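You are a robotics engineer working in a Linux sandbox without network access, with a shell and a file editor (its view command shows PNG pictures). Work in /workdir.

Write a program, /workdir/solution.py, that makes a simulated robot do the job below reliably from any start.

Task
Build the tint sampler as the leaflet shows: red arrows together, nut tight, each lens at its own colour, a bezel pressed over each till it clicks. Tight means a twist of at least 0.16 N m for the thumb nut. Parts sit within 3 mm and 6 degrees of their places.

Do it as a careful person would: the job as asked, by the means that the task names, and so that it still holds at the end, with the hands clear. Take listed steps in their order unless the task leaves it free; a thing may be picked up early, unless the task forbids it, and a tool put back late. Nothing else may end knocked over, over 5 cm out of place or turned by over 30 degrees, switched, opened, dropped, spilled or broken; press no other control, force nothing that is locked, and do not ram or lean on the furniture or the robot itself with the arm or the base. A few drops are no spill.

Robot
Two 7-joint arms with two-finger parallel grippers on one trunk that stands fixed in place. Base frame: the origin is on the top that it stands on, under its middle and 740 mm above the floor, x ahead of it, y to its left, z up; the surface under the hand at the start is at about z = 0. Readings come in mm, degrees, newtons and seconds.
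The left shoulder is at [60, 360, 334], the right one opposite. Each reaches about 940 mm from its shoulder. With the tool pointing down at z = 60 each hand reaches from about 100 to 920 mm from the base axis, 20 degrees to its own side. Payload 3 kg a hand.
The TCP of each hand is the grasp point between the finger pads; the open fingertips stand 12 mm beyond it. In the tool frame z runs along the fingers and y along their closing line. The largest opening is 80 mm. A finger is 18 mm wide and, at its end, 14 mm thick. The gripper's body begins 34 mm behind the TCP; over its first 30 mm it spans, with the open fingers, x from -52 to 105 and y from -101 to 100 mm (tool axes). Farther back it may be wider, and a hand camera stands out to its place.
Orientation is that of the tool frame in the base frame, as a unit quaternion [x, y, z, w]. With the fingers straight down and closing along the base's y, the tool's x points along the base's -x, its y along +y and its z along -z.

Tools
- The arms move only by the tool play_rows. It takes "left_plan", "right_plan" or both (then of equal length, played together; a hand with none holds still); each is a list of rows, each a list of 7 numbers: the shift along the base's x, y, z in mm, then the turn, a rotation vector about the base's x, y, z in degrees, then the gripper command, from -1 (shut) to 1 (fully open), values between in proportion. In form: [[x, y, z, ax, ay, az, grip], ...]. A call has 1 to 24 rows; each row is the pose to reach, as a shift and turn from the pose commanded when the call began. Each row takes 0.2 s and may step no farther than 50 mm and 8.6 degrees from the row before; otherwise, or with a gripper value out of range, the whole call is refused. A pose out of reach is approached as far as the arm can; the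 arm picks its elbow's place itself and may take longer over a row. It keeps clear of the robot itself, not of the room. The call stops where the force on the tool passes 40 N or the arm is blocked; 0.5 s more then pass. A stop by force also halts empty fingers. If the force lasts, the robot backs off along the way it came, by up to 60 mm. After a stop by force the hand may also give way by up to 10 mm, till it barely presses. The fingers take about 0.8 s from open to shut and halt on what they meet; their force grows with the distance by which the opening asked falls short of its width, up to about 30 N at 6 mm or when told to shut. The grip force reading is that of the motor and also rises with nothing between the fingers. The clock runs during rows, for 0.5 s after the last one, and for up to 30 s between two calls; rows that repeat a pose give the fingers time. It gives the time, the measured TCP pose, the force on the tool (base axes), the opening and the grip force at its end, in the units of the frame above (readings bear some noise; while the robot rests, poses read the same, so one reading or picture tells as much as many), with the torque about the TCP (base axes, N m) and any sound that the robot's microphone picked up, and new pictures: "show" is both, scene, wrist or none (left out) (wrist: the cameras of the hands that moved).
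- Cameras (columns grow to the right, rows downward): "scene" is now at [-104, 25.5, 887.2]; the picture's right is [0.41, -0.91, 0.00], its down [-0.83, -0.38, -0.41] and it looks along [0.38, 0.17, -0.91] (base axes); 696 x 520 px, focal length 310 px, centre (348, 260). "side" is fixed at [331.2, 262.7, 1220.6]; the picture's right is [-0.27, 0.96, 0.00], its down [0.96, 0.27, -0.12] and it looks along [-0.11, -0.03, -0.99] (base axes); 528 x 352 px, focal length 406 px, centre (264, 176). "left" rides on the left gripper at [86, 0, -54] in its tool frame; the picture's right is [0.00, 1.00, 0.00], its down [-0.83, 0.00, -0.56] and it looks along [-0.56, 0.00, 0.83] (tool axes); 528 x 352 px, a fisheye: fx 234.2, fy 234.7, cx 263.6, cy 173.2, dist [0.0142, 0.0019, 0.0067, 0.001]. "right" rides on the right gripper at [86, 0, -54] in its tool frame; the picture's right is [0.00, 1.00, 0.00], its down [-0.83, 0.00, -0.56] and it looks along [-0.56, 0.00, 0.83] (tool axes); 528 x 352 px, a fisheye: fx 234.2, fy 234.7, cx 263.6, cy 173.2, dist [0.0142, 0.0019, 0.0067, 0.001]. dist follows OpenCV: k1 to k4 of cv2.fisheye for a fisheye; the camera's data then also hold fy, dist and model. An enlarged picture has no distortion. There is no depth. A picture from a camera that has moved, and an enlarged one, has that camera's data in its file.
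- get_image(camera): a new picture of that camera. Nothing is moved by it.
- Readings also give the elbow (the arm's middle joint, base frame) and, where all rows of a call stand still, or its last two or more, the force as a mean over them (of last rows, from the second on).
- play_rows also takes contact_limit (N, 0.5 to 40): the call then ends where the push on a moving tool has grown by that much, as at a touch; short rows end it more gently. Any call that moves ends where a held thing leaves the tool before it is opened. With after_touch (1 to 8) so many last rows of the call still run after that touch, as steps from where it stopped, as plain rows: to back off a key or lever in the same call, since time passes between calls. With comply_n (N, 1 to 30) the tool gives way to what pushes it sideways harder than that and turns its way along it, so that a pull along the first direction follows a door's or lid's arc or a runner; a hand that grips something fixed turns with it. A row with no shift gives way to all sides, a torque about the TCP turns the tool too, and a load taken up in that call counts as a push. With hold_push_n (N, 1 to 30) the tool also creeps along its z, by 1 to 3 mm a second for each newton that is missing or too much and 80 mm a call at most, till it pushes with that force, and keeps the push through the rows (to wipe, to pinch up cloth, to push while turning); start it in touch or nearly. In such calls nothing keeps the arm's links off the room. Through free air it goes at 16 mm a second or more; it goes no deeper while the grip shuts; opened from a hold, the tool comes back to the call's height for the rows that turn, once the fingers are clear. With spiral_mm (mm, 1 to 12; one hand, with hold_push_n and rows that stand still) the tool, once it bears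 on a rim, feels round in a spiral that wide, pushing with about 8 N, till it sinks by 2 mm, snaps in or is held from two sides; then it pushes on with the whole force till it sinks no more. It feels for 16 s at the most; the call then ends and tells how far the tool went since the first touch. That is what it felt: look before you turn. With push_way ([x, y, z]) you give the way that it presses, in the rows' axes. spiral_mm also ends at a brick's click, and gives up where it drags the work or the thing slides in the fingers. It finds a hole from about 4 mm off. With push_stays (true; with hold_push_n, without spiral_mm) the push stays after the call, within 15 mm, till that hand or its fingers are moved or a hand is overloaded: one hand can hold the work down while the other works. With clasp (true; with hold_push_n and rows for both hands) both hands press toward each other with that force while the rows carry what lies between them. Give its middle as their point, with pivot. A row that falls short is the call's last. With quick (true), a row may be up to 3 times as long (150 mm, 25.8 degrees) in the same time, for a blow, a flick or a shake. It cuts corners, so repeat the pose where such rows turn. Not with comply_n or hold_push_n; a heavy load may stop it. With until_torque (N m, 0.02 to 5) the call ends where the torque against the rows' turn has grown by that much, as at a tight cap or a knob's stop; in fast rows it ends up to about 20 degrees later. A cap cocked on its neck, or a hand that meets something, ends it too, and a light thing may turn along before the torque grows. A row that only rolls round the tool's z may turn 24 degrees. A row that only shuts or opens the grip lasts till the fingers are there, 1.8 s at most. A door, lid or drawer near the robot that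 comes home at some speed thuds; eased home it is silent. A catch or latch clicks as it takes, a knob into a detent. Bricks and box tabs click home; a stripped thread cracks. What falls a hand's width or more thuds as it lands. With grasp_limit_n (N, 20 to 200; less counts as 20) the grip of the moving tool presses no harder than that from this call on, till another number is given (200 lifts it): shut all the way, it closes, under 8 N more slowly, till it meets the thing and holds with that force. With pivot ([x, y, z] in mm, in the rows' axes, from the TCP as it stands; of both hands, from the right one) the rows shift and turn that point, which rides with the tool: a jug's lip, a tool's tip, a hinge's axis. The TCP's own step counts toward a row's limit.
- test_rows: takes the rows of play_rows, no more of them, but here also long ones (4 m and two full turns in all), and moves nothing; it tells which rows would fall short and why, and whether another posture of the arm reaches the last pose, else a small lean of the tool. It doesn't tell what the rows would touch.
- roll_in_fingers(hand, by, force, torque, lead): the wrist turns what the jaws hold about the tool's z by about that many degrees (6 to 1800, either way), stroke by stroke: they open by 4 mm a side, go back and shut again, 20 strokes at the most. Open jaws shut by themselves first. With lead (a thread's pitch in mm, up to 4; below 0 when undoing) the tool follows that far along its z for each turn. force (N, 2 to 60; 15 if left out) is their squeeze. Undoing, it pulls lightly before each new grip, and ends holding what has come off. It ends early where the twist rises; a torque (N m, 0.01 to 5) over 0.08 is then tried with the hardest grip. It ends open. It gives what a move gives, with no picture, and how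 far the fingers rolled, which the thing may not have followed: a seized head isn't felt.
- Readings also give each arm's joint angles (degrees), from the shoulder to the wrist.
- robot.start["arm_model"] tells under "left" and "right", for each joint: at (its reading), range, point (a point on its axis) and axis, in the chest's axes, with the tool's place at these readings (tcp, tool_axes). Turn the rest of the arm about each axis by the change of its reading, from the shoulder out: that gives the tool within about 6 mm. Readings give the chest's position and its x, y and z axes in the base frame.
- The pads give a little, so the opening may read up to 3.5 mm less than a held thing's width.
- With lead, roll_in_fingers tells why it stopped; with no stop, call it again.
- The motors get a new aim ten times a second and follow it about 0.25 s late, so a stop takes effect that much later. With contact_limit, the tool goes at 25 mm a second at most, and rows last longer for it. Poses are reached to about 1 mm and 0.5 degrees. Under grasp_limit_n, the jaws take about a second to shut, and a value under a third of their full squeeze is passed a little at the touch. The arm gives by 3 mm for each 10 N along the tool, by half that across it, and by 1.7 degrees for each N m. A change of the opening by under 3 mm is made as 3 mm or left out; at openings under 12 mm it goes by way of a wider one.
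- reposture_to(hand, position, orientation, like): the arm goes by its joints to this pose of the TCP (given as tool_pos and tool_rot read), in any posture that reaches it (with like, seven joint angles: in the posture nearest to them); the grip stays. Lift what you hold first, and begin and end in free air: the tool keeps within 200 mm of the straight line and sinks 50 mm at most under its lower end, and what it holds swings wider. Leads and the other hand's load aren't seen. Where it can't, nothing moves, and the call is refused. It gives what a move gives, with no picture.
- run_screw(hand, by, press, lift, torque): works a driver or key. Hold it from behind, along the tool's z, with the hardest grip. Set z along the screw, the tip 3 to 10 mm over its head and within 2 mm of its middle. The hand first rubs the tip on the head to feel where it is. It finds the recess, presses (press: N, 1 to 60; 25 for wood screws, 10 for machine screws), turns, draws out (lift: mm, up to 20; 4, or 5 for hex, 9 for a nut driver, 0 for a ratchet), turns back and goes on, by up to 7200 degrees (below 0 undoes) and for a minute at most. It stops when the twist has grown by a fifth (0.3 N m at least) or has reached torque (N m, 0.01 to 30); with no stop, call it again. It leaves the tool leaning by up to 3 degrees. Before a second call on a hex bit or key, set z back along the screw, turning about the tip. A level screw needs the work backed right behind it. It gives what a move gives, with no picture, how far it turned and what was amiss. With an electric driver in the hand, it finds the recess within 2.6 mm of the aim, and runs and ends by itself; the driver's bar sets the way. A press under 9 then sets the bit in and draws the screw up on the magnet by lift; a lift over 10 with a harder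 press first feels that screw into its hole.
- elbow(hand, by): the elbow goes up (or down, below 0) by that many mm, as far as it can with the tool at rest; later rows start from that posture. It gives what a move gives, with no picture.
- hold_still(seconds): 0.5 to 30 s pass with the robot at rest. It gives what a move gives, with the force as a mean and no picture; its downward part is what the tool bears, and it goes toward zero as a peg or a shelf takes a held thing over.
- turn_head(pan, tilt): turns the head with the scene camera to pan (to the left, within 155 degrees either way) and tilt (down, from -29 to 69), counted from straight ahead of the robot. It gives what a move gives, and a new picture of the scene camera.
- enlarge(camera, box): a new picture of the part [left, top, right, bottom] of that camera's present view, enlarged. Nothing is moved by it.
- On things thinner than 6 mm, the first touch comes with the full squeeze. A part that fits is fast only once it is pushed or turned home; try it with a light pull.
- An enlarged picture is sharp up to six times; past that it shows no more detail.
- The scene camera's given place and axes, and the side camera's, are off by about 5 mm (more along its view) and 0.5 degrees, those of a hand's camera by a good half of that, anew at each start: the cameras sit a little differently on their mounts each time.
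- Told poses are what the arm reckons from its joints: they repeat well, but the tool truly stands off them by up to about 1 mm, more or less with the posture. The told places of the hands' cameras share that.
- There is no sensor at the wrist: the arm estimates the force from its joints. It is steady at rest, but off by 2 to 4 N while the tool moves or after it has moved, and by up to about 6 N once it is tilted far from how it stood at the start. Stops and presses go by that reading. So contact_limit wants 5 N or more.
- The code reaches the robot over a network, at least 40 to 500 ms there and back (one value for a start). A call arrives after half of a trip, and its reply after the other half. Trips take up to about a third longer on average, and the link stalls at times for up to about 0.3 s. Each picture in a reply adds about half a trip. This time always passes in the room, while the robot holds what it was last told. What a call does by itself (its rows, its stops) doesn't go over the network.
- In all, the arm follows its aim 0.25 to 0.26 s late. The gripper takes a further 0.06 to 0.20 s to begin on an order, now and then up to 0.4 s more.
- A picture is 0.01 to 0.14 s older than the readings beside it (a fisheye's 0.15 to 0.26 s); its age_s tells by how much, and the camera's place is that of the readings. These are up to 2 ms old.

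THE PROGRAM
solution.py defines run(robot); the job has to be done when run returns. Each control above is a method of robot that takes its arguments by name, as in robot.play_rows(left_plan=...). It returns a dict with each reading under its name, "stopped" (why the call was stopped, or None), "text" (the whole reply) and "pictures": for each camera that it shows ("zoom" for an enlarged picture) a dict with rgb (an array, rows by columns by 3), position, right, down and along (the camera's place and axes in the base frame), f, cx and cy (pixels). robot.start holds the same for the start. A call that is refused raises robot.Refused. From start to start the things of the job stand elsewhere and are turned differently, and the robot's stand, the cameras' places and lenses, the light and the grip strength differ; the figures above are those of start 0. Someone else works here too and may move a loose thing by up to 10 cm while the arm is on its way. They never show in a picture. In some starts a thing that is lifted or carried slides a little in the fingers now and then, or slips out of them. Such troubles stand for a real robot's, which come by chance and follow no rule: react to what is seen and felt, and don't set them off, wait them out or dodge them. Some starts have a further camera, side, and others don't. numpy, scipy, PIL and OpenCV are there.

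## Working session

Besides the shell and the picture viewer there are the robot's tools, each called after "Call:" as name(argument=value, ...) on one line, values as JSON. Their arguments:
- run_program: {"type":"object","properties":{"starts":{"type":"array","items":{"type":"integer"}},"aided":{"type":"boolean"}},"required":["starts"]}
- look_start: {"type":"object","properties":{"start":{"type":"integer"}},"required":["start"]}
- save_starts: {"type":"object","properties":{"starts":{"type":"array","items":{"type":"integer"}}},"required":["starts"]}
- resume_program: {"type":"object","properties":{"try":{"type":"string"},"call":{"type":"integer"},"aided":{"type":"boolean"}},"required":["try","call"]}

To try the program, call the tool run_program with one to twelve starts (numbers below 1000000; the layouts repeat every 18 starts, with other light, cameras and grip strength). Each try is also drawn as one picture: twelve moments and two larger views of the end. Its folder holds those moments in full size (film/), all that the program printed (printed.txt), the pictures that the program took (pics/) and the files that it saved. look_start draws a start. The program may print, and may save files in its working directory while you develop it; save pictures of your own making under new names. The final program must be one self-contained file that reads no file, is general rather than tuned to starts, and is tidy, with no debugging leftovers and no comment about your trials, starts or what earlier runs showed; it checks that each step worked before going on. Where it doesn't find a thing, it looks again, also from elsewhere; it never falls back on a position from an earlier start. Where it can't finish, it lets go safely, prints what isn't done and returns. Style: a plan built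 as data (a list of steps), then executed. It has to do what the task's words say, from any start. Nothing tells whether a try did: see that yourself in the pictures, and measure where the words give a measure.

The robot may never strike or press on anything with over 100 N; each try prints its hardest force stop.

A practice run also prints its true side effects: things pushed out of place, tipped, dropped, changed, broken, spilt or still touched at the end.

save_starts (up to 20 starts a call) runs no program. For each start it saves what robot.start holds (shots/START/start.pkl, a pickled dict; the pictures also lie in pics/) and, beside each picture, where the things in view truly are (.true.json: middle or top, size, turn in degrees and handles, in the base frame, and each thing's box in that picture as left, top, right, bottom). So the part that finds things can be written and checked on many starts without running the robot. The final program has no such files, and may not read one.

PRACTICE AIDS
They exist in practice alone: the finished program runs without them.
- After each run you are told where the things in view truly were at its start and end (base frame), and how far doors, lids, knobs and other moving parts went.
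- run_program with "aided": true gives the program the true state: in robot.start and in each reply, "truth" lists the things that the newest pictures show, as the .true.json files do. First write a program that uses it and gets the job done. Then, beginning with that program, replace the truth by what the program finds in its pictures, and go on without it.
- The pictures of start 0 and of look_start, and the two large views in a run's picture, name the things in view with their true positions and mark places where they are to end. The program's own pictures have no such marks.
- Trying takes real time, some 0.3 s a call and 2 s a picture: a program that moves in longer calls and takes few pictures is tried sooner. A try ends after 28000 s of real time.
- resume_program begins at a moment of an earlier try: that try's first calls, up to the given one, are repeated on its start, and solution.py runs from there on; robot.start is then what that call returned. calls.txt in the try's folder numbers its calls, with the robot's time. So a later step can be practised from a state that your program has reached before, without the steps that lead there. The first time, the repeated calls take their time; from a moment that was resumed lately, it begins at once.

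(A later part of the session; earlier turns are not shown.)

View /workdir/v/a.png

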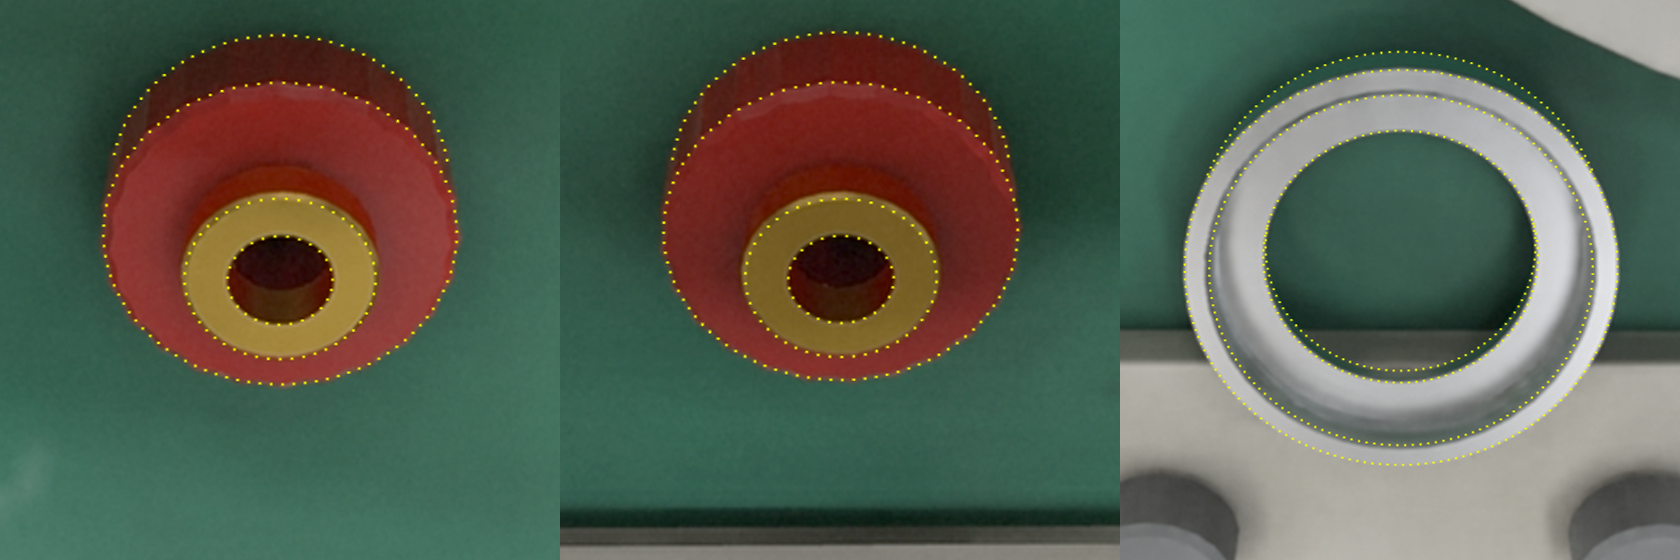

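```bash
cd /workdir && ls && wc -l src/*.py && cat build.py && cat src/a_head.py src/b_view.py
```

```text
__pycache__
bezels.json
build.py
dev.py
e1.py
e2.py
ed.py
lay.py
m1.pkl
m1.py
m10.py
m11.py
m12.py
m13.py
m2.py
m3.py
m4.py
m5.py
m6.py
m7.py
m8.py
m9.py
meas.py
mont.py
pics
runs
selfc.py
shots
solution.py
src
src_041
start0
t1.py
t10.py
t11.py
t12.py
t13.py
t14.py
t15.py
t16.py
t17.py
t18.py
t19.py
t2.py
t20.py
t21.py
t22.py
t23.py
t24.py
t25.py
t26.py
t27.py
t28.py
t29.py
t3.py
t30.py
t31.py
t32.py
t33.py
t34.py
t35.py
t36.py
t37.py
t4.py
t5.py
t6.py
t7.py
t8.py
t9.py
tr.sh
v
x1.py
x2.py
x3.py
x4.py
x5.py
xcommon.py
xl.py
xres.py
   99 src/a_head.py
  181 src/b_view.py
  109 src/c_parts.py
  198 src/d_find.py
   98 src/e_arm.py
  190 src/f_hand.py
  201 src/g_room.py
  183 src/h_stock.py
  211 src/i_handle.py
  311 src/j_job.py
   53 src/z_debug.py
 1834 total
import glob,sys
files=sorted(glob.glob('/workdir/src/[a-y]_*.py'))
text=''.join(open(f).read().rstrip('\n')+'\n\n\n' for f in files).rstrip('\n')+'\n'
if 'final' not in sys.argv: text+=open('/workdir/src/z_debug.py').read()
for extra in sys.argv[1:]:
    if extra.endswith('.py'): text+=open(extra).read()
open('/workdir/solution.py','w').write(text); compile(text,'solution.py','exec'); print(len(text.splitlines()),'lines')
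"""Builds the tint sampler: wheel on the foot, thumb nut tight, eight lenses, eight bezels.

Lengths are in mm and angles in degrees, in the base frame unless a name says otherwise.
"""
from collections import namedtuple
from contextlib import suppress

import cv2
import numpy as np
from scipy.ndimage import distance_transform_edt, gaussian_filter1d, map_coordinates, maximum_filter
from scipy.optimize import linear_sum_assignment
from scipy.spatial.transform import Rotation

# ---------------------------------------------------------------- poses

UP = np.array([0.0, 0.0, 1.0])


def turn(vector):
    """The rotation matrix of a rotation vector."""
    return Rotation.from_rotvec(np.array(vector, float), degrees=True).as_matrix()


def turn_of(matrix):
    return Rotation.from_matrix(matrix).as_rotvec(degrees=True)


def heading(degrees):
    """Level unit vectors at these angles from the x axis."""
    a = np.radians(degrees)
    return np.stack([np.cos(a), np.sin(a), np.zeros_like(a)], -1)


def bearing(vector):
    return np.degrees(np.arctan2(vector[..., 1], vector[..., 0]))


def wrap(degrees):
    return (degrees + 180.0) % 360.0 - 180.0


def apart(a, b=(0.0, 0.0)):
    """The level distance between points."""
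    return np.linalg.norm(np.asarray(a)[..., :2] - np.asarray(b)[..., :2], axis=-1)


class Pose:
    """A frame: its origin p and its axes as the columns of R."""

    def __init__(self, p, R=np.eye(3)):
        self.p, self.R = np.array(p, float), np.array(R, float)

    def __matmul__(self, other):
        return Pose(self(other.p), self.R @ other.R)

    def __call__(self, points):
        return np.asarray(points, float) @ self.R.T + self.p

    def inverse(self):
        return Pose(-self.p @ self.R, self.R.T)

    def shifted(self, by):
        return Pose(self.p + by, self.R)

    def turned(self, by, about=None):
        about = self.p if about is None else about
        return Pose(about + turn(by) @ (self.p - about), turn(by) @ self.R)

    @property
    def yaw(self):
        return float(bearing(self.R[:, 0]))

    @property
    def tilt(self):
        return float(np.degrees(np.arccos(np.clip(self.R[2, 2], -1, 1))))


def level(p, yaw=0.0):
    return Pose(p, turn(yaw * UP))


def tool_axes(yaws, lean=0.0):
    """The tool with its fingers down and its camera looking along a heading; it leans toward the camera."""
    return turn(np.multiply.outer(yaws, UP)) @ turn([0, -lean, 0]) @ np.diag([-1.0, 1.0, -1.0])


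def unit(vectors):
    return vectors / (np.linalg.norm(vectors, axis=-1, keepdims=True) + 1e-12)


def dot(a, b):
    return (a * b).sum(-1, keepdims=True)


def grid(*axes):
    """Every combination of the values, one to a row."""
    return np.stack(np.meshgrid(*axes, indexing="ij"), -1).reshape(-1, len(axes)).astype(float)


# ---------------------------------------------------------------- pictures

Outline = namedtuple("Outline", "points tangents")
Fit = namedtuple("Fit", "pose support")


def circle(x, y, z, radius, step=2.0):
    angles = np.linspace(0, 360, int(np.clip(2 * np.pi * radius / step, 24, 180)), endpoint=False)
    return Outline([x, y, z] + radius * heading(angles), heading(angles + 90))


def line(start, end, count=20):
    return Outline(np.linspace(start, end, count), np.tile(unit(np.subtract(end, start)), (count, 1)))


def joined(outlines):
    return Outline(*(np.vstack(arrays) for arrays in zip(*outlines)))


def in_sight(outline, eye, tubes):
    """The part of an outline that tubes along z (x, y, inner and outer radius, foot, top) don't hide."""
    points = outline.points
    rays, seen = unit(eye - points), np.ones(len(points), bool)
    across = rays[:, :2]
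    for x, y, inner, outer, *ends in tubes:
        start = points[:, :2] - [x, y]
        enter, leave = np.sort([(z - points[:, 2]) / (rays[:, 2] + 1e-9) for z in ends], 0)
        enter = np.maximum(enter, 0.35)
        nearest = np.clip(-(start * across).sum(1) / ((across ** 2).sum(1) + 1e-9), enter, leave)
        radii = [np.linalg.norm(start + across * way[:, None], axis=1) for way in (enter, leave, nearest)]
        seen &= (leave < enter) | (np.max(radii, 0) < inner) | (np.min(radii, 0) > outer)
    return Outline(points[seen], outline.tangents[seen])


def thin_edges(rgb, blur):
    """Edges one pixel wide, as complex numbers of doubled angle whose size nears 1 on a clear edge."""
    smooth = cv2.GaussianBlur(rgb, (0, 0), blur)
    slope = (cv2.Sobel(smooth, cv2.CV_32F, 1, 0) + 1j * cv2.Sobel(smooth, cv2.CV_32F, 0, 1)) * blur / 8
    doubled = (slope ** 2).sum(2)
    gradient = 100 * np.sqrt(doubled)
    ridge = cv2.Canny(gradient.real.astype(np.int16), gradient.imag.astype(np.int16), 50, 70, L2gradient=True) > 0
    return ridge * doubled / (np.abs(doubled) + (0.04 * (smooth.mean(2) + 16)) ** 2)


def widened(edges, width):
    """Thin edges spread out to this many pixels."""
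    real, imaginary = (cv2.GaussianBlur(part.astype(np.float32), (0, 0), width) for part in (edges.real, edges.imag))
    field = (real + 1j * imaginary) * width * np.sqrt(2 * np.pi)
    return field / np.maximum(1, np.abs(field))


def told_camera(picture):
    axes = np.column_stack([picture["right"], picture["down"], picture["along"]])
    return Pose(picture["position"], Rotation.from_matrix(axes).as_matrix())


class View:
    """A picture with its camera, and a mask of the pixels that are worth looking at."""

    def __init__(self, picture, camera):
        self.rgb = np.asarray(picture["rgb"], np.float32)
        self.camera = camera
        self.focal = np.array([picture["f"], picture.get("fy", picture["f"])])
        self.centre = np.array([picture["cx"], picture["cy"]])
        self.fisheye = picture.get("dist")
        self.size = np.array(self.rgb.shape[1::-1])
        self.open = np.ones(self.rgb.shape[:2], np.uint8)
        if self.fisheye is not None:
            rows, columns = np.indices(self.open.shape)
            self.open[np.hypot(columns - self.centre[0], rows - self.centre[1]) > 1.08 * self.focal[0]] = 0

    def project(self, points):
        local = (np.asarray(points, float) - self.camera.p) @ self.camera.R
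        if self.fisheye is None:
            return local[..., :2] / np.maximum(local[..., 2:], 1.0) * self.focal + self.centre
        off = np.linalg.norm(local[..., :2], axis=-1, keepdims=True) + 1e-9
        angle = np.arctan2(off, local[..., 2:])
        bent = angle * np.polyval([*self.fisheye[::-1], 1.0], angle ** 2)
        return local[..., :2] / off * bent * self.focal + self.centre

    def scale(self, points):
        """Pixels for each mm at these points."""
        return self.focal[0] / np.linalg.norm(np.asarray(points) - self.camera.p, axis=-1)

    def hide(self, points):
        """Masks the convex body with these corners."""
        hull = cv2.convexHull(np.clip(self.project(points), -8000, 8000).astype(np.int32))
        cv2.fillConvexPoly(self.open, hull, 0)

    def shows(self, pixels):
        inside = ((pixels > 3) & (pixels < self.size - 3)).all(-1)
        at = np.clip(pixels, 0, self.size - 1).astype(int)
        return inside & (self.open[at[..., 1], at[..., 0]] > 0)

    def sample(self, pixels):
        at = [pixels[..., 1] - 0.5, pixels[..., 0] - 0.5]
        return np.stack([map_coordinates(self.rgb[..., k], at, order=1, mode="nearest") for k in range(3)], -1)

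    def colours(self, points):
        """The colours at those of the points that are in the picture."""
        pixels = self.project(points)
        return self.sample(pixels[self.shows(pixels)])

    def trace(self, outline, pose):
        """An outline in the picture: its pixels and their normals."""
        pixels = self.project(pose(outline.points))
        along = unit(self.project(pose(outline.points + 0.1 * outline.tangents)) - pixels)
        return pixels, along[:, ::-1] * [1, -1]

    def edges(self, pixels, normals, reach):
        """The clearest edge within reach (pixels) across each point: its pixel and its contrast."""
        steps = np.arange(-np.ceil(reach.max()) - 3, np.ceil(reach.max()) + 3.1, 0.5)
        across = pixels[:, None] + steps[:, None] * normals[:, None]
        along = normals[:, None, ::-1] * [1, -1]
        profiles = np.mean([self.sample(across + k * along) for k in (-2.4, -1.2, 0, 1.2, 2.4)], 0)
        slope = np.linalg.norm(gaussian_filter1d(profiles, 2.0, axis=1, order=1, mode="nearest"), axis=2)
        before, here, after = slope[:, :-2], slope[:, 1:-1], slope[:, 2:]
        off = steps[1:-1] / reach[:, None]
        merit = here * (here >= before) * (here > after) * (np.abs(off) <= 1) * (1 - 0.6 * off ** 2)
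        rows, best = np.arange(len(pixels)), merit.argmax(1)
        before, here, after = before[rows, best], here[rows, best], after[rows, best]
        shift = steps[1:-1][best] + 0.25 * (before - after) / np.minimum(before - 2 * here + after, -1e-9)
        found = merit[rows, best] > 0
        return pixels + (shift * found)[:, None] * normals, found * here / (profiles[rows, best + 1].mean(1) + 16)

    def refine(self, outline, guess, spread, change):
        """Moves a pose, from a first change of the guess, till its outline lies on the picture's edges."""
        def moved(change):
            return guess @ Pose(change[:3], turn(change[3:]))

        stiffness = np.diag(1 / np.square(spread))
        for reach in (0.8, 0.6, 0.4):
            pixels, normals = self.trace(outline, moved(change))
            width = np.maximum(reach * self.scale(moved(change)(outline.points)), 1.5)
            seen = self.shows(pixels + normals * width[:, None]) & self.shows(pixels - normals * width[:, None])
            if seen.sum() < 20:
                return Fit(guess, 0.0)
            points, normals, width = outline.points[seen], normals[seen], width[seen]
            edges, contrast = self.edges(pixels[seen], normals, width)
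            trust = np.clip((contrast - 0.006) / 0.02, 0, 1)

            def misses(change):
                return ((self.project(moved(change)(points)) - edges) * normals).sum(1)

            slopes = np.column_stack([(misses(change + 0.01 * e) - misses(change)) / 0.01 for e in np.eye(6)])
            for _ in range(4):
                miss = misses(change)
                weight = 0.25 * trust / (1 + (miss / (0.5 * width)) ** 2) ** 2
                change = change - np.linalg.solve(slopes.T @ (slopes * weight[:, None]) + stiffness,
                                                  slopes.T @ (miss * weight) + stiffness @ change)
        return Fit(moved(change), float(np.mean((trust > 0.2) & (np.abs(misses(change)) < 0.6 * width))))

    def locate(self, shape, guess, spread):
        """Fits a shape to the picture; the support is the share of its visible outline that lies on edges.

        spread holds the expected errors of the guess: three shifts and three turns in its own axes.
        """
        outline = in_sight(shape.outline, guess.inverse()(self.camera.p), shape.tubes)
        pixels, normals = self.trace(outline, guess)
        seen = np.flatnonzero(self.shows(pixels))
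        if len(seen) < 20:
            return Fit(guess, 0.0)
        seen = seen[::1 + len(seen) // 200]
        facing = (normals[seen, 0] - 1j * normals[seen, 1]) ** 2
        scale = np.median(self.scale(guess(outline.points[seen])))
        edges = thin_edges(self.rgb, np.clip(0.35 * scale, 1.0, 1.8)) * self.open
        lever = np.repeat([1.0, np.degrees(1 / shape.radius)], 3)
        random = np.random.default_rng(0)
        changes = random.normal(size=(2400, 6)) * spread
        for tolerance in (1.2, 0.6, 0.3):
            turns = guess.R @ turn(changes[:, 3:])
            pixels = self.project(outline.points[seen] @ turns.transpose(0, 2, 1) + guess(changes[:, None, :3]))
            at = np.clip(pixels, 0, self.size - 1).astype(int)
            field = widened(edges, max(0.8, tolerance * scale))
            scores = (field[at[..., 1], at[..., 0]] * facing).real.mean(1) - 0.004 * ((changes / spread) ** 2).sum(1)
            best = changes[np.argsort(-scores)[:40]]
            jitter = np.minimum(0.5 * np.asarray(spread), 0.6 * tolerance * lever)
            changes = np.repeat(best, 20, 0) + random.normal(size=(800, 6)) * jitter
        return max((self.refine(outline, guess, spread, change) for change in best[:12:4]), key=lambda fit: fit.support)
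```

```bash
cd /workdir && cat src/c_parts.py src/d_find.py
```

```text
# ---------------------------------------------------------------- the parts
# Each part's frame stands in the middle of its underside; the x axis points at the red arrow.

FOOT_RADIUS, FOOT_TOP, STUD_TOP, PITCH = 125.7, 22.0, 58.0, 1.25
WHEEL_RADIUS, PLATE, WINDOW, RIM_TOP, HUB_RADIUS, HUB_TOP = 112.8, 4.0, 17.57, 7.5, 16.5, 24.0
RIM_RADIUS = 22.9
NUT_RADIUS, NUT_HEIGHT, WAIST, COLLAR, BORE = 14.9, 15.0, 6.2, 7.8, 4.3
LENS_RADIUS, LENS_EDGE, PEG_TOP = 20.0, 4.5, 20.0
BEZEL_RADIUS, BEZEL_HOLE, BEZEL_WALL, BEZEL_TOP, SKIRT, LIP = 26.5, 17.4, 8.25, 9.0, 23.5, 5.7
POCKET_ANGLES = 22.5 + 45.0 * np.arange(8)
POCKETS = 80.0 * heading(POCKET_ANGLES) + PLATE * UP
DOTS = 32.0 * heading(POCKET_ANGLES) + PLATE * UP

LEAFLET_DEPTH, LEAFLET_WIDTH, LEAFLET_HEIGHT = 151.0, 422.0, 264.0

# The lenses' own colours, in the leaflet's order, and the share of the ground that shows through each.
TINTS = {"yellow": (77, 63, 0), "orange": (95, 30, 0), "brown": (79, 52, 33), "grey": (58, 58, 58),
         "pink": (82, 29, 49), "purple": (49, 15, 86), "blue": (6, 31, 95), "green": (18, 93, 33)}
CLEARNESS = np.array([0.36 * (colour in ("brown", "grey")) for colour in TINTS])

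SMALL = ("nut", "lens", "bezel")

# The room that each kind takes up, as posts round its axis: radius and top.
BULK = {
    "foot": [(FOOT_RADIUS, FOOT_TOP), (10.0, STUD_TOP)],
    "wheel": [(WHEEL_RADIUS, RIM_TOP), (HUB_RADIUS, HUB_TOP)],
    "nut": [(NUT_RADIUS, NUT_HEIGHT)],
    "lens": [(LENS_RADIUS, LENS_EDGE + 1.5)],
    "bezel": [(BEZEL_RADIUS, BEZEL_TOP)],
    "peg": [(34.0, 8.0), (10.0, PEG_TOP)],
}

Shape = namedtuple("Shape", "outline tubes radius height")


def wheel_shape(covered=(), nut=False):
    """The wheel, with bezels on the covered pockets."""
    edges = [circle(*dot, 7.68) for dot in DOTS] + [circle(0, 0, z, WHEEL_RADIUS, 4.0) for z in (0.0, PLATE)]
    tubes = [(0, 0, -1, HUB_RADIUS, PLATE, HUB_TOP + NUT_HEIGHT * nut), (0, 0, 104, WHEEL_RADIUS, 0.0, PLATE)]
    for index, (x, y, _) in enumerate(POCKETS):
        if index in covered:
            tubes.append((x, y, -1, BEZEL_RADIUS, PLATE, PLATE + BEZEL_WALL))
            edges += [circle(x, y, PLATE + BEZEL_WALL, BEZEL_RADIUS), circle(x, y, PLATE + BEZEL_TOP, BEZEL_HOLE)]
        else:
            tubes += [(x, y, WINDOW, RIM_RADIUS, 0.0, PLATE), (x, y, 20.5, RIM_RADIUS, PLATE, RIM_TOP)]
            edges += [circle(x, y, z, WINDOW) for z in (0.0, PLATE)] + [circle(x, y, RIM_TOP, RIM_RADIUS, 3.0)]
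    return Shape(joined(edges), tubes, WHEEL_RADIUS, PLATE)


def round_shape(corners, tubes, step=1.0):
    """A turned part, from the radius and height of each edge and its tubes (inner and outer radius, foot, top)."""
    edges = [circle(0, 0, z, radius, step) for radius, z in corners]
    return Shape(joined(edges), [(0, 0, *tube) for tube in tubes], *max(corners))


SHAPES = {
    "foot": round_shape([(FOOT_RADIUS, 0), (FOOT_RADIUS, FOOT_TOP)], [(-1, FOOT_RADIUS, 0, FOOT_TOP)], 4.0),
    "wheel": wheel_shape(),
    "nut": round_shape([(BORE, 0), (COLLAR, 0), (NUT_RADIUS, WAIST), (NUT_RADIUS, NUT_HEIGHT), (BORE, NUT_HEIGHT)],
                       [(BORE, COLLAR, 0, WAIST), (BORE, NUT_RADIUS, WAIST, NUT_HEIGHT)]),
    "lens": round_shape([(LENS_RADIUS, 0), (LENS_RADIUS, LENS_EDGE)], [(-1, LENS_RADIUS, 0, LENS_EDGE)]),
    "bezel": round_shape([(SKIRT, 0), (BEZEL_RADIUS, 0), (BEZEL_RADIUS, BEZEL_WALL), (BEZEL_HOLE, BEZEL_TOP), (BEZEL_HOLE, LIP)],
                         [(SKIRT, BEZEL_RADIUS, 0, LIP), (BEZEL_HOLE, BEZEL_RADIUS, LIP, BEZEL_WALL)]),
}


def middle(shape, pose):
    return pose(shape.height / 2 * UP)


def underside(shape, pose):
    """The height of a part's lowest point."""
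    return envelope(pose, shape.radius, shape.height)[:, 2].min()


def visible(shape, pose, view):
    return in_sight(shape.outline, pose.inverse()(view.camera.p), shape.tubes)


def leaflet_border(margin):
    """Points round the sloping leaflet, this far outside its edge; its frame lies in the middle of its lower edge."""
    slope = np.array([LEAFLET_DEPTH, 0.0, LEAFLET_HEIGHT])
    low, high, side = -margin * unit(slope), slope + margin * unit(slope), np.array([0, LEAFLET_WIDTH / 2 + margin, 0])
    corners = [low - side, low + side, high + side, high - side]
    return np.vstack([np.linspace(corners[k - 1], corners[k], 12) for k in range(4)])


def envelope(pose, radius, height):
    """Points round the foot and the top of a cylinder."""
    ring = radius * heading(np.arange(0, 360, 30))
    return pose(np.vstack([ring, ring + height * UP]))


class Thing:
    """A part of the sampler, or a peg of the lens tray. Its pose is None till it has been seen."""

    def __init__(self, kind, colour=None, pose=None):
        self.kind, self.colour, self.pose = kind, colour, pose
        self.name = f"{colour} {kind}" if colour else kind
        self.seat = None  # its pose in the wheel's frame, once it is fitted
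        self.rough = False  # seen by the head's camera alone

    @property
    def posts(self):
        x, y, z = self.pose.p
        rise = BULK[self.kind][0][0] * np.sin(np.radians(self.pose.tilt))
        return [(x, y, radius, z + top + rise) for radius, top in BULK[self.kind]]


# ---------------------------------------------------------------- finding things

def flat(*heights):
    return [level(height * UP) for height in heights]


def leaning(heights, tilts):
    return [level(height * UP, yaw).turned(tilt * heading(yaw + 90)) for height, tilt, yaw in grid(heights, tilts, range(0, 360, 30))]


def matches(view, shape, lies, centre, reach):
    """Where a shape matches the edges within reach of a point: Fits, the best first.

    lies are the poses, at x = y = 0, in which it may lie. The search runs in the picture as it would look from above.
    """
    centre, eye = np.array([*centre[:2], np.mean([lie.p[2] for lie in lies]) + shape.height]), view.camera.p
    step = min(3.0, shape.radius / 20)
    half = int((reach + 1.4 * shape.radius) / step)
    offsets = step * np.arange(-half, half + 1)
    pixels = view.project(centre + grid(offsets, offsets, [0])).reshape(len(offsets), -1, 2)
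    zoom = step * view.scale(centre)
    smooth = cv2.GaussianBlur(view.rgb, (0, 0), 0.35 * zoom)
    from_above = cv2.remap(smooth, (pixels - 0.5).astype(np.float32), None, cv2.INTER_LINEAR)
    field = widened(thin_edges(from_above, max(1.0, 0.7 / zoom)) * view.shows(pixels), 1.2)

    def flattened(points):
        return (eye + (points - eye) * (centre[2] - eye[2]) / (points[:, 2:] - eye[2]) - centre)[:, :2] / step

    found = []
    for lie in lies:
        growth = (centre[2] - eye[2]) / (lie.p[2] + shape.height - eye[2])
        pose = lie.shifted((eye + (centre - eye) / growth) * [1, 1, 0])
        outline = visible(shape, pose, view)
        points = flattened(pose(outline.points))
        along = unit(flattened(pose(outline.points + 0.1 * outline.tangents)) - points)
        size = int(np.abs(points).max()) + 1
        pattern = np.zeros((2 * size + 1, 2 * size + 1), complex)
        np.add.at(pattern, tuple(np.round(points).astype(int).T + size), (along[:, 0] - 1j * along[:, 1]) ** 2)
        scores = sum(cv2.filter2D(part(field).astype(np.float32), -1, part(pattern), borderType=cv2.BORDER_CONSTANT)
                     for part in (np.real, np.imag)) / len(points)
        for row, column in np.argwhere((scores == maximum_filter(scores, 15)) & (scores > 0.3)):
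            shift = np.array([offsets[row], offsets[column], 0.0])
            if np.abs(shift).max() <= reach:
                found.append(Fit(pose.shifted(shift / growth), float(scores[row, column])))
    return sorted(found, key=lambda fit: -fit.support)


def find_leaflet(view):
    """The leaflet is the sloping sheet that is whiter than all that lies round it."""
    white = cv2.GaussianBlur(view.rgb.min(2), (0, 0), 1.5) / np.percentile(view.rgb.min(2), 95)

    def whiteness(points):
        at = np.clip(view.project(points), 0, view.size - 1).astype(int)
        return white[at[..., 1], at[..., 0]]

    best = np.array([500.0, 0.0, 0.0])
    for reach, step in (([250, 650, 30], [14, 14, 5]), ([15, 15, 5], [3, 3, 1])):
        tries = best + grid(*(np.arange(-r, r + 1, s) for r, s in zip(reach, step)))
        axes, places = turn(tries[:, 2:] * UP).transpose(0, 2, 1), tries[:, None] * [1, 1, 0]
        inside, outside = (whiteness(leaflet_border(margin) @ axes + places) for margin in (-9, 9))
        scores = np.clip(inside - outside, -0.4, 0.4).mean(1)
        best = tries[scores.argmax()]
    return Fit(level(best * [1, 1, 0], best[2]), float(scores.max() / 0.4))


def redness(colours):
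    return (colours[..., 0] - colours[..., 1:].max(-1)) / (colours.sum(-1) + 30)


def ring_colour(view, pose, radii, height):
    """The median colour on rings round a part's axis; NaN if they are out of sight."""
    colours = view.colours(pose(np.vstack([circle(0, 0, height, radius).points for radius in radii])))
    return np.median(colours, 0) if len(colours) else np.full(3, np.nan)


def facing_arrow(view, kind, pose):
    """The pose of the foot or the wheel, turned so that its x axis points at the red arrow; None if none shows."""
    radius, height, step = (118.0, FOOT_TOP, 0.25) if kind == "foot" else (103.5, PLATE, 45.0)
    angles = np.arange(0.0, 360.0, step)
    patch = grid([radius - 2.5, radius, radius + 2.5], np.arange(-3.0, 3.1), [height])
    pixels = view.project(pose(patch @ turn(angles[:, None] * UP).transpose(0, 2, 1)))
    red = (redness(view.sample(pixels)) * view.shows(pixels)).mean(1)
    return pose.turned(angles[red.argmax()] * UP) if red.max() > np.median(red) + 0.07 else None


def unlikeness(colours):
    """How far colours are from the tints, whatever their brightness."""
    return np.nan_to_num(((unit(colours) - unit(np.array(list(TINTS.values())))) ** 2).sum(-1))


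def tint_misfits(view, lens):
    """How badly the lens at a pose suits each tint, allowing for the ground that is seen beside it."""
    rings = np.multiply.outer([LENS_RADIUS - 4, LENS_RADIUS + 4], heading(np.arange(0, 360, 10))) + LENS_EDGE * UP
    pixels = view.project(lens(rings))
    inside, ground = view.sample(pixels[:, view.shows(pixels).all(0)])
    return dict(zip(TINTS, unlikeness(np.median(inside - CLEARNESS[:, None, None] * ground, 1))))


def read_dots(view, wheel):
    """For each colour, the number of the pocket that has its dot."""
    eye, colours = wheel.inverse()(view.camera.p), []
    for centre in DOTS:
        seen = view.colours(wheel(in_sight(circle(*centre, 6.0), eye, SHAPES["wheel"].tubes).points))
        colours.append(np.median(seen, 0) if len(seen) else np.full(3, np.nan))
    if np.isnan(colours).any(1).sum() > 1:
        return None
    return dict(zip(TINTS, linear_sum_assignment(unlikeness(np.array(colours)[:, None]).T)[1]))


def lens_at_pocket(view, pocket):
    """How a lens lies at a pocket, flat in it or with one side on the rim; None if neither suits the view."""
    shape = SHAPES["lens"]
    seated = view.locate(shape, pocket.shifted(0.4 * UP), np.array([0.35, 0.35, 0.4, 0.2, 0.2, 0.01]))
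    perches = [pocket.shifted(3.6 * heading(way) + 2.1 * UP).turned(8.5 * heading(way - 90)) for way in range(0, 360, 45)]
    perched = max((view.locate(shape, perch, np.array([1, 1, 0.3, 2, 2, 0.01])) for perch in perches),
                  key=lambda fit: fit.support)
    best = perched if perched.support > seated.support + 0.045 and perched.pose.tilt > 4 else seated
    return best.pose if best.support > 0.62 else None


# How each kind is looked for from afar: the ways that it may lie, and the least support that counts.
# A kind may be mistaken for one that comes after it, but not the other way round.
FROM_AFAR = {
    "foot": (flat(0), 0.5),
    "wheel": ([level([0, 0, 0], yaw) for yaw in range(0, 45, 5)], 0.45),
    "nut": (flat(0), 0.5),
    "bezel": (flat(0) + leaning([8], [25]), 0.58),
    "lens": (flat(0) + leaning([0], [40]), 0.52),
}
Sighting = namedtuple("Sighting", "kind pose support rough misfits", defaults=(False, {}))


def sightings(view, kind, centre, reach, rough=False):
    """All that looks like a thing of this kind within reach of a point, and lies about as high as that.

    The red of an arrow or of the nut leaves no doubt, and adds to the support.
    """
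    shape, (lies, least) = SHAPES[kind], FROM_AFAR[kind]
    height = max(centre[2], PEG_TOP * (kind == "lens"))
    fits = matches(view, shape, [lie.shifted(height * UP) for lie in lies], centre, reach)
    found, seen = [], []
    for pose, support in sorted(((pose, support - 0.002 * pose.tilt) for pose, support in fits), key=lambda fit: -fit[1]):
        if support < least or any(apart(pose.p, other) < 0.6 * shape.radius for other in seen):
            continue
        seen.append(pose.p)
        if kind in ("foot", "wheel"):
            pose = facing_arrow(view, kind, view.locate(shape, pose, np.array([3, 3, 0.5, 0.05, 0.05, 3])).pose)
        if pose and (kind != "nut" or redness(ring_colour(view, pose, [9.5, 11, 12.5], NUT_HEIGHT)) > 0.15):
            support += 0.2 * (kind in ("foot", "wheel", "nut"))
            misfits = tint_misfits(view, pose) if kind == "lens" else {}
            found.append(Sighting(kind, level(pose.p, pose.yaw), support, rough, misfits))
    return found


def explained_by(found, other):
    """Whether the sighting of a small part shows only what another sighting shows."""
    distance = apart(found.pose.p, other.pose.p)
    if other.kind in SMALL:
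        return found.kind in SMALL and distance < 40
    return found.kind in SMALL and distance < SHAPES[other.kind].radius and found.pose.p[2] < FOOT_TOP


def pinpoint(view, thing, reach, may_lie):
    """Exactly how a thing lies, from a close view of the place where it is expected; None if it isn't there."""
    shape, near = SHAPES[thing.kind], thing.pose
    if thing.kind == "foot":
        guesses = [([level([0, 0, 0], near.yaw)], [2, 2, 0.7, 0.1, 0.1, 0.01])]
    elif thing.kind == "wheel":
        lies = [level(z * UP, near.yaw + off) for z, off in grid([0, FOOT_TOP], [-4, 0, 4])]
        guesses = [(lies, [2, 2, 1, 0.1, 0.1, 2])]
    else:
        heights = np.arange(0, 60 if thing.kind == "nut" else 40, 4)
        guesses = [(flat(*heights), [1.5, 1.5, 2, 0.1, 0.1, 0.1]), (flat(*heights), [2, 2, 3, 5, 5, 0.1]),
                   (leaning(heights[1::3], [20, 40]), [2.5, 2.5, 4, 6, 6, 0.1])]
    best = Fit(None, 0.55)
    for lies, spread in guesses:
        found = [guess for guess, _ in matches(view, shape, lies, near.p, reach) if may_lie(thing.kind, guess)]
        for guess in found[:3]:
            fit = view.locate(shape, guess, np.array(spread))
            if fit.support > best.support + 0.02 and may_lie(thing.kind, fit.pose):
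                best = fit
        if best.support > 0.9:
            break
    if best.pose and thing.kind in ("foot", "wheel"):
        return facing_arrow(view, thing.kind, best.pose) or best.pose
    return best.pose


def bare_places(view, mat):
    """Places where the table shows nothing but the mat's colour, and how far that holds round each."""
    step, xs, ys = 10.0, np.arange(0.0, 700.0, 10.0), np.arange(-800.0, 800.0, 10.0)
    places = grid(xs, ys, [0])
    pixels = view.project(places)
    bare = (np.linalg.norm(unit(view.sample(pixels)) - unit(mat), axis=1) < 0.15) & view.shows(pixels)
    room = step * distance_transform_edt(np.pad(bare.reshape(len(xs), -1), 1))[1:-1, 1:-1]
    return places, room.ravel()
```

```bash
cd /workdir && cat src/e_arm.py src/f_hand.py
```

```text
# ---------------------------------------------------------------- the arms

TIP = 11.5  # from the grasp point to the fingertips
FULL_OPENING = 80.0
HOVER = 90.0  # the height of the grasp point from which a hand goes straight down
ROW_SHIFT, ROW_TURN, ROW_ROLL, ROWS = 40.0, 8.0, 23.0, 24
STRETCHED, FOLDED = 35.0, 172.0  # the elbow's readings at which the arm is nearly straight and nearly shut


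def spin(axis, degrees):
    """Rotation matrices about one axis by each of the angles."""
    cross = np.cross(np.eye(3), axis)
    a = np.radians(degrees)[:, None, None]
    return np.eye(3) + np.sin(a) * cross + (1 - np.cos(a)) * (cross @ cross)


def angle_between(a, b):
    return np.arccos(np.clip(unit(a) @ unit(b), -1, 1))


class Chain:
    """An arm's kinematics, for many postures at once.

    The wrist sits to one side of the tool's axis. Its swing round that axis, which is 0 with the wrist
    between the tool and the shoulder, picks one of the postures that reach a pose.
    """

    def __init__(self, model, chest):
        self.zero, self.range = np.array(model["at"]), np.array(model["range"])
        self.range[3] = STRETCHED, FOLDED
        self.points = chest(model["point"])
        self.axes = unit(np.array(model["axis"]) @ chest.R.T)
        self.tool = chest @ Pose(model["tcp"], Rotation.from_matrix(np.transpose(model["tool_axes"])).as_matrix())
        self.shoulder, _, upper_end, elbow, wrist = self.points[:5]
        down = self.tool.R[:, 2]
        self.drop = (self.tool.p - wrist) @ down
        aside = self.tool.p - wrist - self.drop * down
        self.offset = np.linalg.norm(aside)
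        self.bones = np.linalg.norm([elbow - self.shoulder, wrist - elbow], axis=1)
        hinge = np.cross(upper_end - self.shoulder, elbow - upper_end)
        senses = np.array([UP, hinge, upper_end - self.shoulder, hinge, wrist - elbow, np.cross(aside, down), down])
        self.directions = np.vstack([self.axes * np.sign(dot(self.axes, senses)), self.tool.R[:, 0]])
        self.bends = angle_between(self.directions[2], elbow - self.shoulder), \
            angle_between(self.directions[4], wrist - elbow)

    def forward(self, postures):
        """The joints' points and directions, and the tool's place and axes."""
        R, p = np.tile(np.eye(3), (len(postures), 1, 1)), np.zeros((len(postures), 3))
        points, directions = [], []
        for point, axis, direction, change in zip(self.points, self.axes, self.directions, (postures - self.zero).T):
            points.append(R @ point + p)
            directions.append(R @ direction)
            R = R @ spin(axis, change)
            p = points[-1] - R @ point
        return np.stack(points, 1), np.stack(directions, 1), R @ self.tool.p + p, R @ self.tool.R

    def solve(self, places, yaws, swings=0.0, flips=1.0, lean=0.0):
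        """The postures that point the tool down at these places; NaN where there is none.

        A flip of -1 gives the same place of the elbow with the shoulder turned the other way round.
        """
        places, yaws, swings = np.broadcast_arrays(np.atleast_2d(places), np.c_[yaws], np.c_[swings])
        tool = tool_axes(yaws[:, 0], lean)
        down = tool[:, :, 2]
        flange = places - self.drop * down - self.shoulder
        across = unit(np.cross(heading(bearing(flange) + swings[:, 0]), down))
        span = flange - self.offset * np.cross(down, across)
        length, along = np.linalg.norm(span, axis=1, keepdims=True), unit(span)
        upper, lower = self.bones
        with np.errstate(invalid="ignore", divide="ignore"):
            rise = np.arccos((upper ** 2 + length ** 2 - lower ** 2) / (2 * upper * length)) + self.bends[0]
            fall = np.arccos((lower ** 2 + length ** 2 - upper ** 2) / (2 * lower * length)) + self.bends[1]
            side = unit(across - dot(across, along) * along)
            out = dot(along, across) / np.tan(fall) / dot(side, across)
            top = np.cross(along, side)
            elbow = out * side + np.sqrt(1 - out ** 2) * top * np.sign(top[:, 2:])
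        upper_arm, hinge = np.cos(rise) * along + np.sin(rise) * elbow, np.cross(elbow, along)
        pitch = unit(np.cross(UP, upper_arm))
        wanted = [pitch * np.sign(dot(pitch, hinge)) * np.c_[flips], upper_arm, hinge,
                  np.cos(fall) * along - np.sin(fall) * elbow, across, down, tool[:, :, 0]]
        R, changes = np.tile(np.eye(3), (len(places), 1, 1)), []
        for axis, direction, want in zip(self.axes, self.directions[1:], wanted):
            have = R @ direction
            changes.append(np.degrees(np.arctan2(dot(R @ axis, np.cross(have, want)), dot(have, want)))[:, 0])
            R = R @ spin(axis, changes[-1])
        middle = self.range.mean(1)
        return middle + wrap(self.zero + np.transpose(changes) - middle)

    def slack(self, postures):
        """How far the tightest joint is from its end; joints that turn far in a short move count for less.

        With the elbow out to one side, the forearm meets the shoulder before the elbow is shut.
        """
        above, below = postures - self.range[:, 0], self.range[:, 1] - postures
        below[:, 3] = 2 * (below[:, 3] - 7 * np.sin(np.radians(postures[:, 2])) ** 4)
        return np.nan_to_num(np.minimum(above, below) / [5, 2, 5, 1, 2, 1, 2], nan=-90.0).min(1)


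# ---------------------------------------------------------------- the hands

MOUNT = Pose([86.2, 0.0, -53.8], turn([0, -34.22, 0]) @ [[0, -1, 0], [1, 0, 0], [0, 0, 1]])
SHUT = 0.0
# A parked arm points outward, with its shoulder's housing turned out of the other hand's way.
BERTH = np.array([-135.0, 14.0, 48.0, 106.0, -11.0, 64.0, -84.0])


class Setback(Exception):
    """Something went wrong that another try may mend."""


class Refusal(Setback):
    """The robot would not do a call; nothing has moved."""


class Link:
    """The robot, with its newest readings and the number of snaps that it has heard."""

    def __init__(self, robot):
        self.robot, self.readings, self.snaps = robot, robot.start, 0

    def __call__(self, control, **arguments):
        try:
            reply = getattr(self.robot, control)(**arguments)
        except self.robot.Refused as refusal:
            raise Refusal(f"{control} was refused: {refusal}") from None
        if "left_tool_pos" in reply:
            self.readings = reply
        self.snaps += "snap" in str(reply.get("heard"))
        return reply

    def enlarged(self, name, whole, pixels):
        """An enlarged view of the square round these pixels of a camera's whole view."""
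        low, high = np.clip(pixels.min(0), 0, whole.size), np.clip(pixels.max(0), 0, whole.size)
        half = np.clip((high - low).max() / 2, whole.size[0] / 12, whole.size[1] / 2)
        middle = np.clip((low + high) / 2, half, whole.size - half)
        box = [int(round(edge)) for edge in (*(middle - half), *(middle + half))]
        return View(self("enlarge", camera=name, box=box)["pictures"]["zoom"], whole.camera)


def pad_shape(width):
    """The borders of the black finger pads, in the tool frame."""
    borders = [([8.64, 9.33, -6.0], [8.64, 9.33, 7.5]), ([7.0, 8.25, -6.55], [-7.5, 8.25, -6.55]),
               ([8.64, 2.5, 8.5], [8.64, 7.5, 8.5]), ([-8.64, 2.5, -6.55], [-8.64, 7.5, -6.55])]
    edges = [line(*(np.add(ends, [0, width / 2, 0]) * [1, side, 1])) for ends in borders for side in (-1, 1)]
    return Shape(joined(edges), [], width / 2, 0.0)


class Hand:
    """One arm with its gripper and camera. Its aim is the pose that the tool would take in free air."""

    def __init__(self, link, side):
        start = link.robot.start
        self.link, self.side, self.lens = link, side, start["pictures"][side]
        self.chain = Chain(start["arm_model"][side], Pose(start["chest position"], np.transpose(start["chest axes"])))
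        self.outward = np.sign(self.chain.shoulder[1])
        self.berth = self.chain.forward(BERTH[None])[2][0]
        self.mount, self.aim, self.opening, self.lean = MOUNT, self.pose, FULL_OPENING, 0.0
        self.load = self.hold = None  # the thing in the fingers, and its pose in the tool frame

    def reading(self, name):
        return np.array(self.link.readings[f"{self.side}_{name}"], float)

    @property
    def pose(self):
        return Pose(self.reading("tool_pos"), Rotation.from_quat(self.reading("tool_rot")).as_matrix())

    @property
    def yaw(self):
        return self.pose.yaw + 180

    @property
    def posture(self):
        return self.reading("joint angles")

    @property
    def width(self):
        return float(self.reading("width"))

    @property
    def parked(self):
        return apart(self.pose.p, self.berth) < 20

    def at(self, place):
        """The tool at a place, turned as it is now."""
        return Pose(place, tool_axes(self.yaw, self.lean))

    def play(self, poses, **options):
        """Plays one row for each pose."""
        grip = 2 * self.opening / FULL_OPENING - 1
        rows = [[*(pose.p - self.aim.p), *turn_of(pose.R @ self.aim.R.T), grip] for pose in poses]
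        reply = self.link("play_rows", **{f"{self.side}_plan": np.round(rows, 3).tolist()}, **options)
        self.aim = self.pose if reply["stopped"] else poses[-1]
        return reply

    def way(self, goal, step=ROW_SHIFT, start=None):
        """Poses along the straight way to the goal."""
        start = start or self.aim
        shift, spin_by = goal.p - start.p, turn_of(goal.R @ start.R.T)
        count = int(max(np.linalg.norm(shift) / step, np.linalg.norm(spin_by) / ROW_TURN)) + 1
        return [start.turned(spin_by * share).shifted(shift * share) for share in np.arange(1, count + 1) / count]

    def move(self, goal, step=ROW_SHIFT, **options):
        """Goes straight to a pose in free air."""
        for _ in range(3):
            rows = self.way(goal, step) + [goal]
            for first in range(0, len(rows), ROWS):
                stopped = self.play(rows[first:first + ROWS], **options)["stopped"]
                if stopped:
                    raise Setback(f"the {self.side} hand stopped: {stopped}")
            self.aim = self.pose
            if np.linalg.norm(self.aim.p - goal.p) < 1.0:
                return
        if np.linalg.norm(self.aim.p - goal.p) > 3.0:
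            raise Setback(f"the {self.side} hand fell short of its goal")

    def lower(self, goal, feel=25.0):
        """Goes down to a pose, feeling its way over the last stretch; False if it met something."""
        if self.aim.p[2] > goal.p[2] + feel + 3:
            self.move(goal.shifted(feel * UP))
        return not self.play(self.way(goal, 5.0) + [goal], contact_limit=7)["stopped"]

    def rise(self, height=HOVER):
        if self.pose.p[2] < height - 3:
            self.move(Pose([*self.pose.p[:2], height], self.pose.R))

    def rock_down(self, goal, high, low):
        """Goes from one height over a pose to another, rocking so that a held part finds its way in.

        Returns how far above the pose the tool ends.
        """
        rocks = 4.0 * np.sin(0.4 * np.pi * np.arange(21)) * (0.6 if self.load.kind == "wheel" else 1.0)
        rows = [goal.turned(rock * UP).shifted(z * UP) for rock, z in zip(rocks, np.linspace(high, low, len(rocks)))]
        self.play(rows, contact_limit=16)
        return self.pose.p[2] - goal.p[2]

    def screw(self, angle, pitch=PITCH, step=ROW_ROLL, **options):
        """Turns clockwise, and sinks as a thread of this pitch does."""
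        turns = np.linspace(0, angle, int(angle / step) + 2)[1:]
        return self.play([self.aim.turned(-by * UP).shifted(-pitch * by / 360 * UP) for by in turns], **options)

    def grip(self, opening):
        if opening != self.opening:
            self.opening = opening
            self.play([self.aim])

    def take_posture(self, posture, splits=3):
        """Goes by the joints to a posture; in shorter legs if the robot refuses the whole way."""
        points, _, place, axes = self.chain.forward(posture[None])
        try:
            reply = self.link("reposture_to", hand=self.side, position=place[0].tolist(), like=posture.tolist(),
                              orientation=Rotation.from_matrix(axes[0]).as_quat().tolist())
        except Refusal:
            if not splits:
                raise
            self.take_posture((self.posture + posture) / 2, splits - 1)
            return self.take_posture(posture, splits - 1)
        self.aim = self.pose
        if reply["stopped"] or np.linalg.norm(self.reading("elbow") - points[0, 3]) > 60:
            raise Setback(f"the {self.side} arm did not reach its posture: {reply['stopped']}")

    def look(self, points=None):
        """The camera's view, enlarged round the points if there are any, with the hand masked."""
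        tool = self.pose
        if points is None:
            view = View(self.link("get_image", camera=self.side)["pictures"][self.side], tool @ self.mount)
        else:
            whole = View(self.lens, tool @ self.mount)
            view = self.link.enlarged(self.side, whole, whole.project(points))
        for side in (-1, 1):
            outward = np.array([1, side, 1])
            pad = grid([-9.5, 9.5], self.width / 2 + np.array([-0.5, 15.0]), [-7.0, 10.0])
            root = grid([-12.0, 12.0], self.width / 2 + np.array([10.0, 30.0]), [-36.0])
            view.hide(tool(pad * outward))
            view.hide(tool(np.vstack([pad[pad[:, 2] < 0], root]) * outward))
        for y in range(-120, 120, 20):
            view.hide(tool(grid([-25.0, 25.0], [y, y + 20], [-32.0, -60.0])))
        return view

    def calibrate(self):
        """Finds where the camera truly sits from its picture of the open fingers."""
        shape, whole = pad_shape(self.width), View(self.lens, MOUNT)
        view = self.link.enlarged(self.side, whole, whole.project(1.2 * shape.outline.points))
        fit = view.locate(shape, Pose([0, 0, 0]), np.array([3.0, 3.0, 3.0, 0.05, 0.05, 0.05]))
        if fit.support > 0.6:
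            self.mount = fit.pose.inverse() @ MOUNT
        return fit.support > 0.6
```

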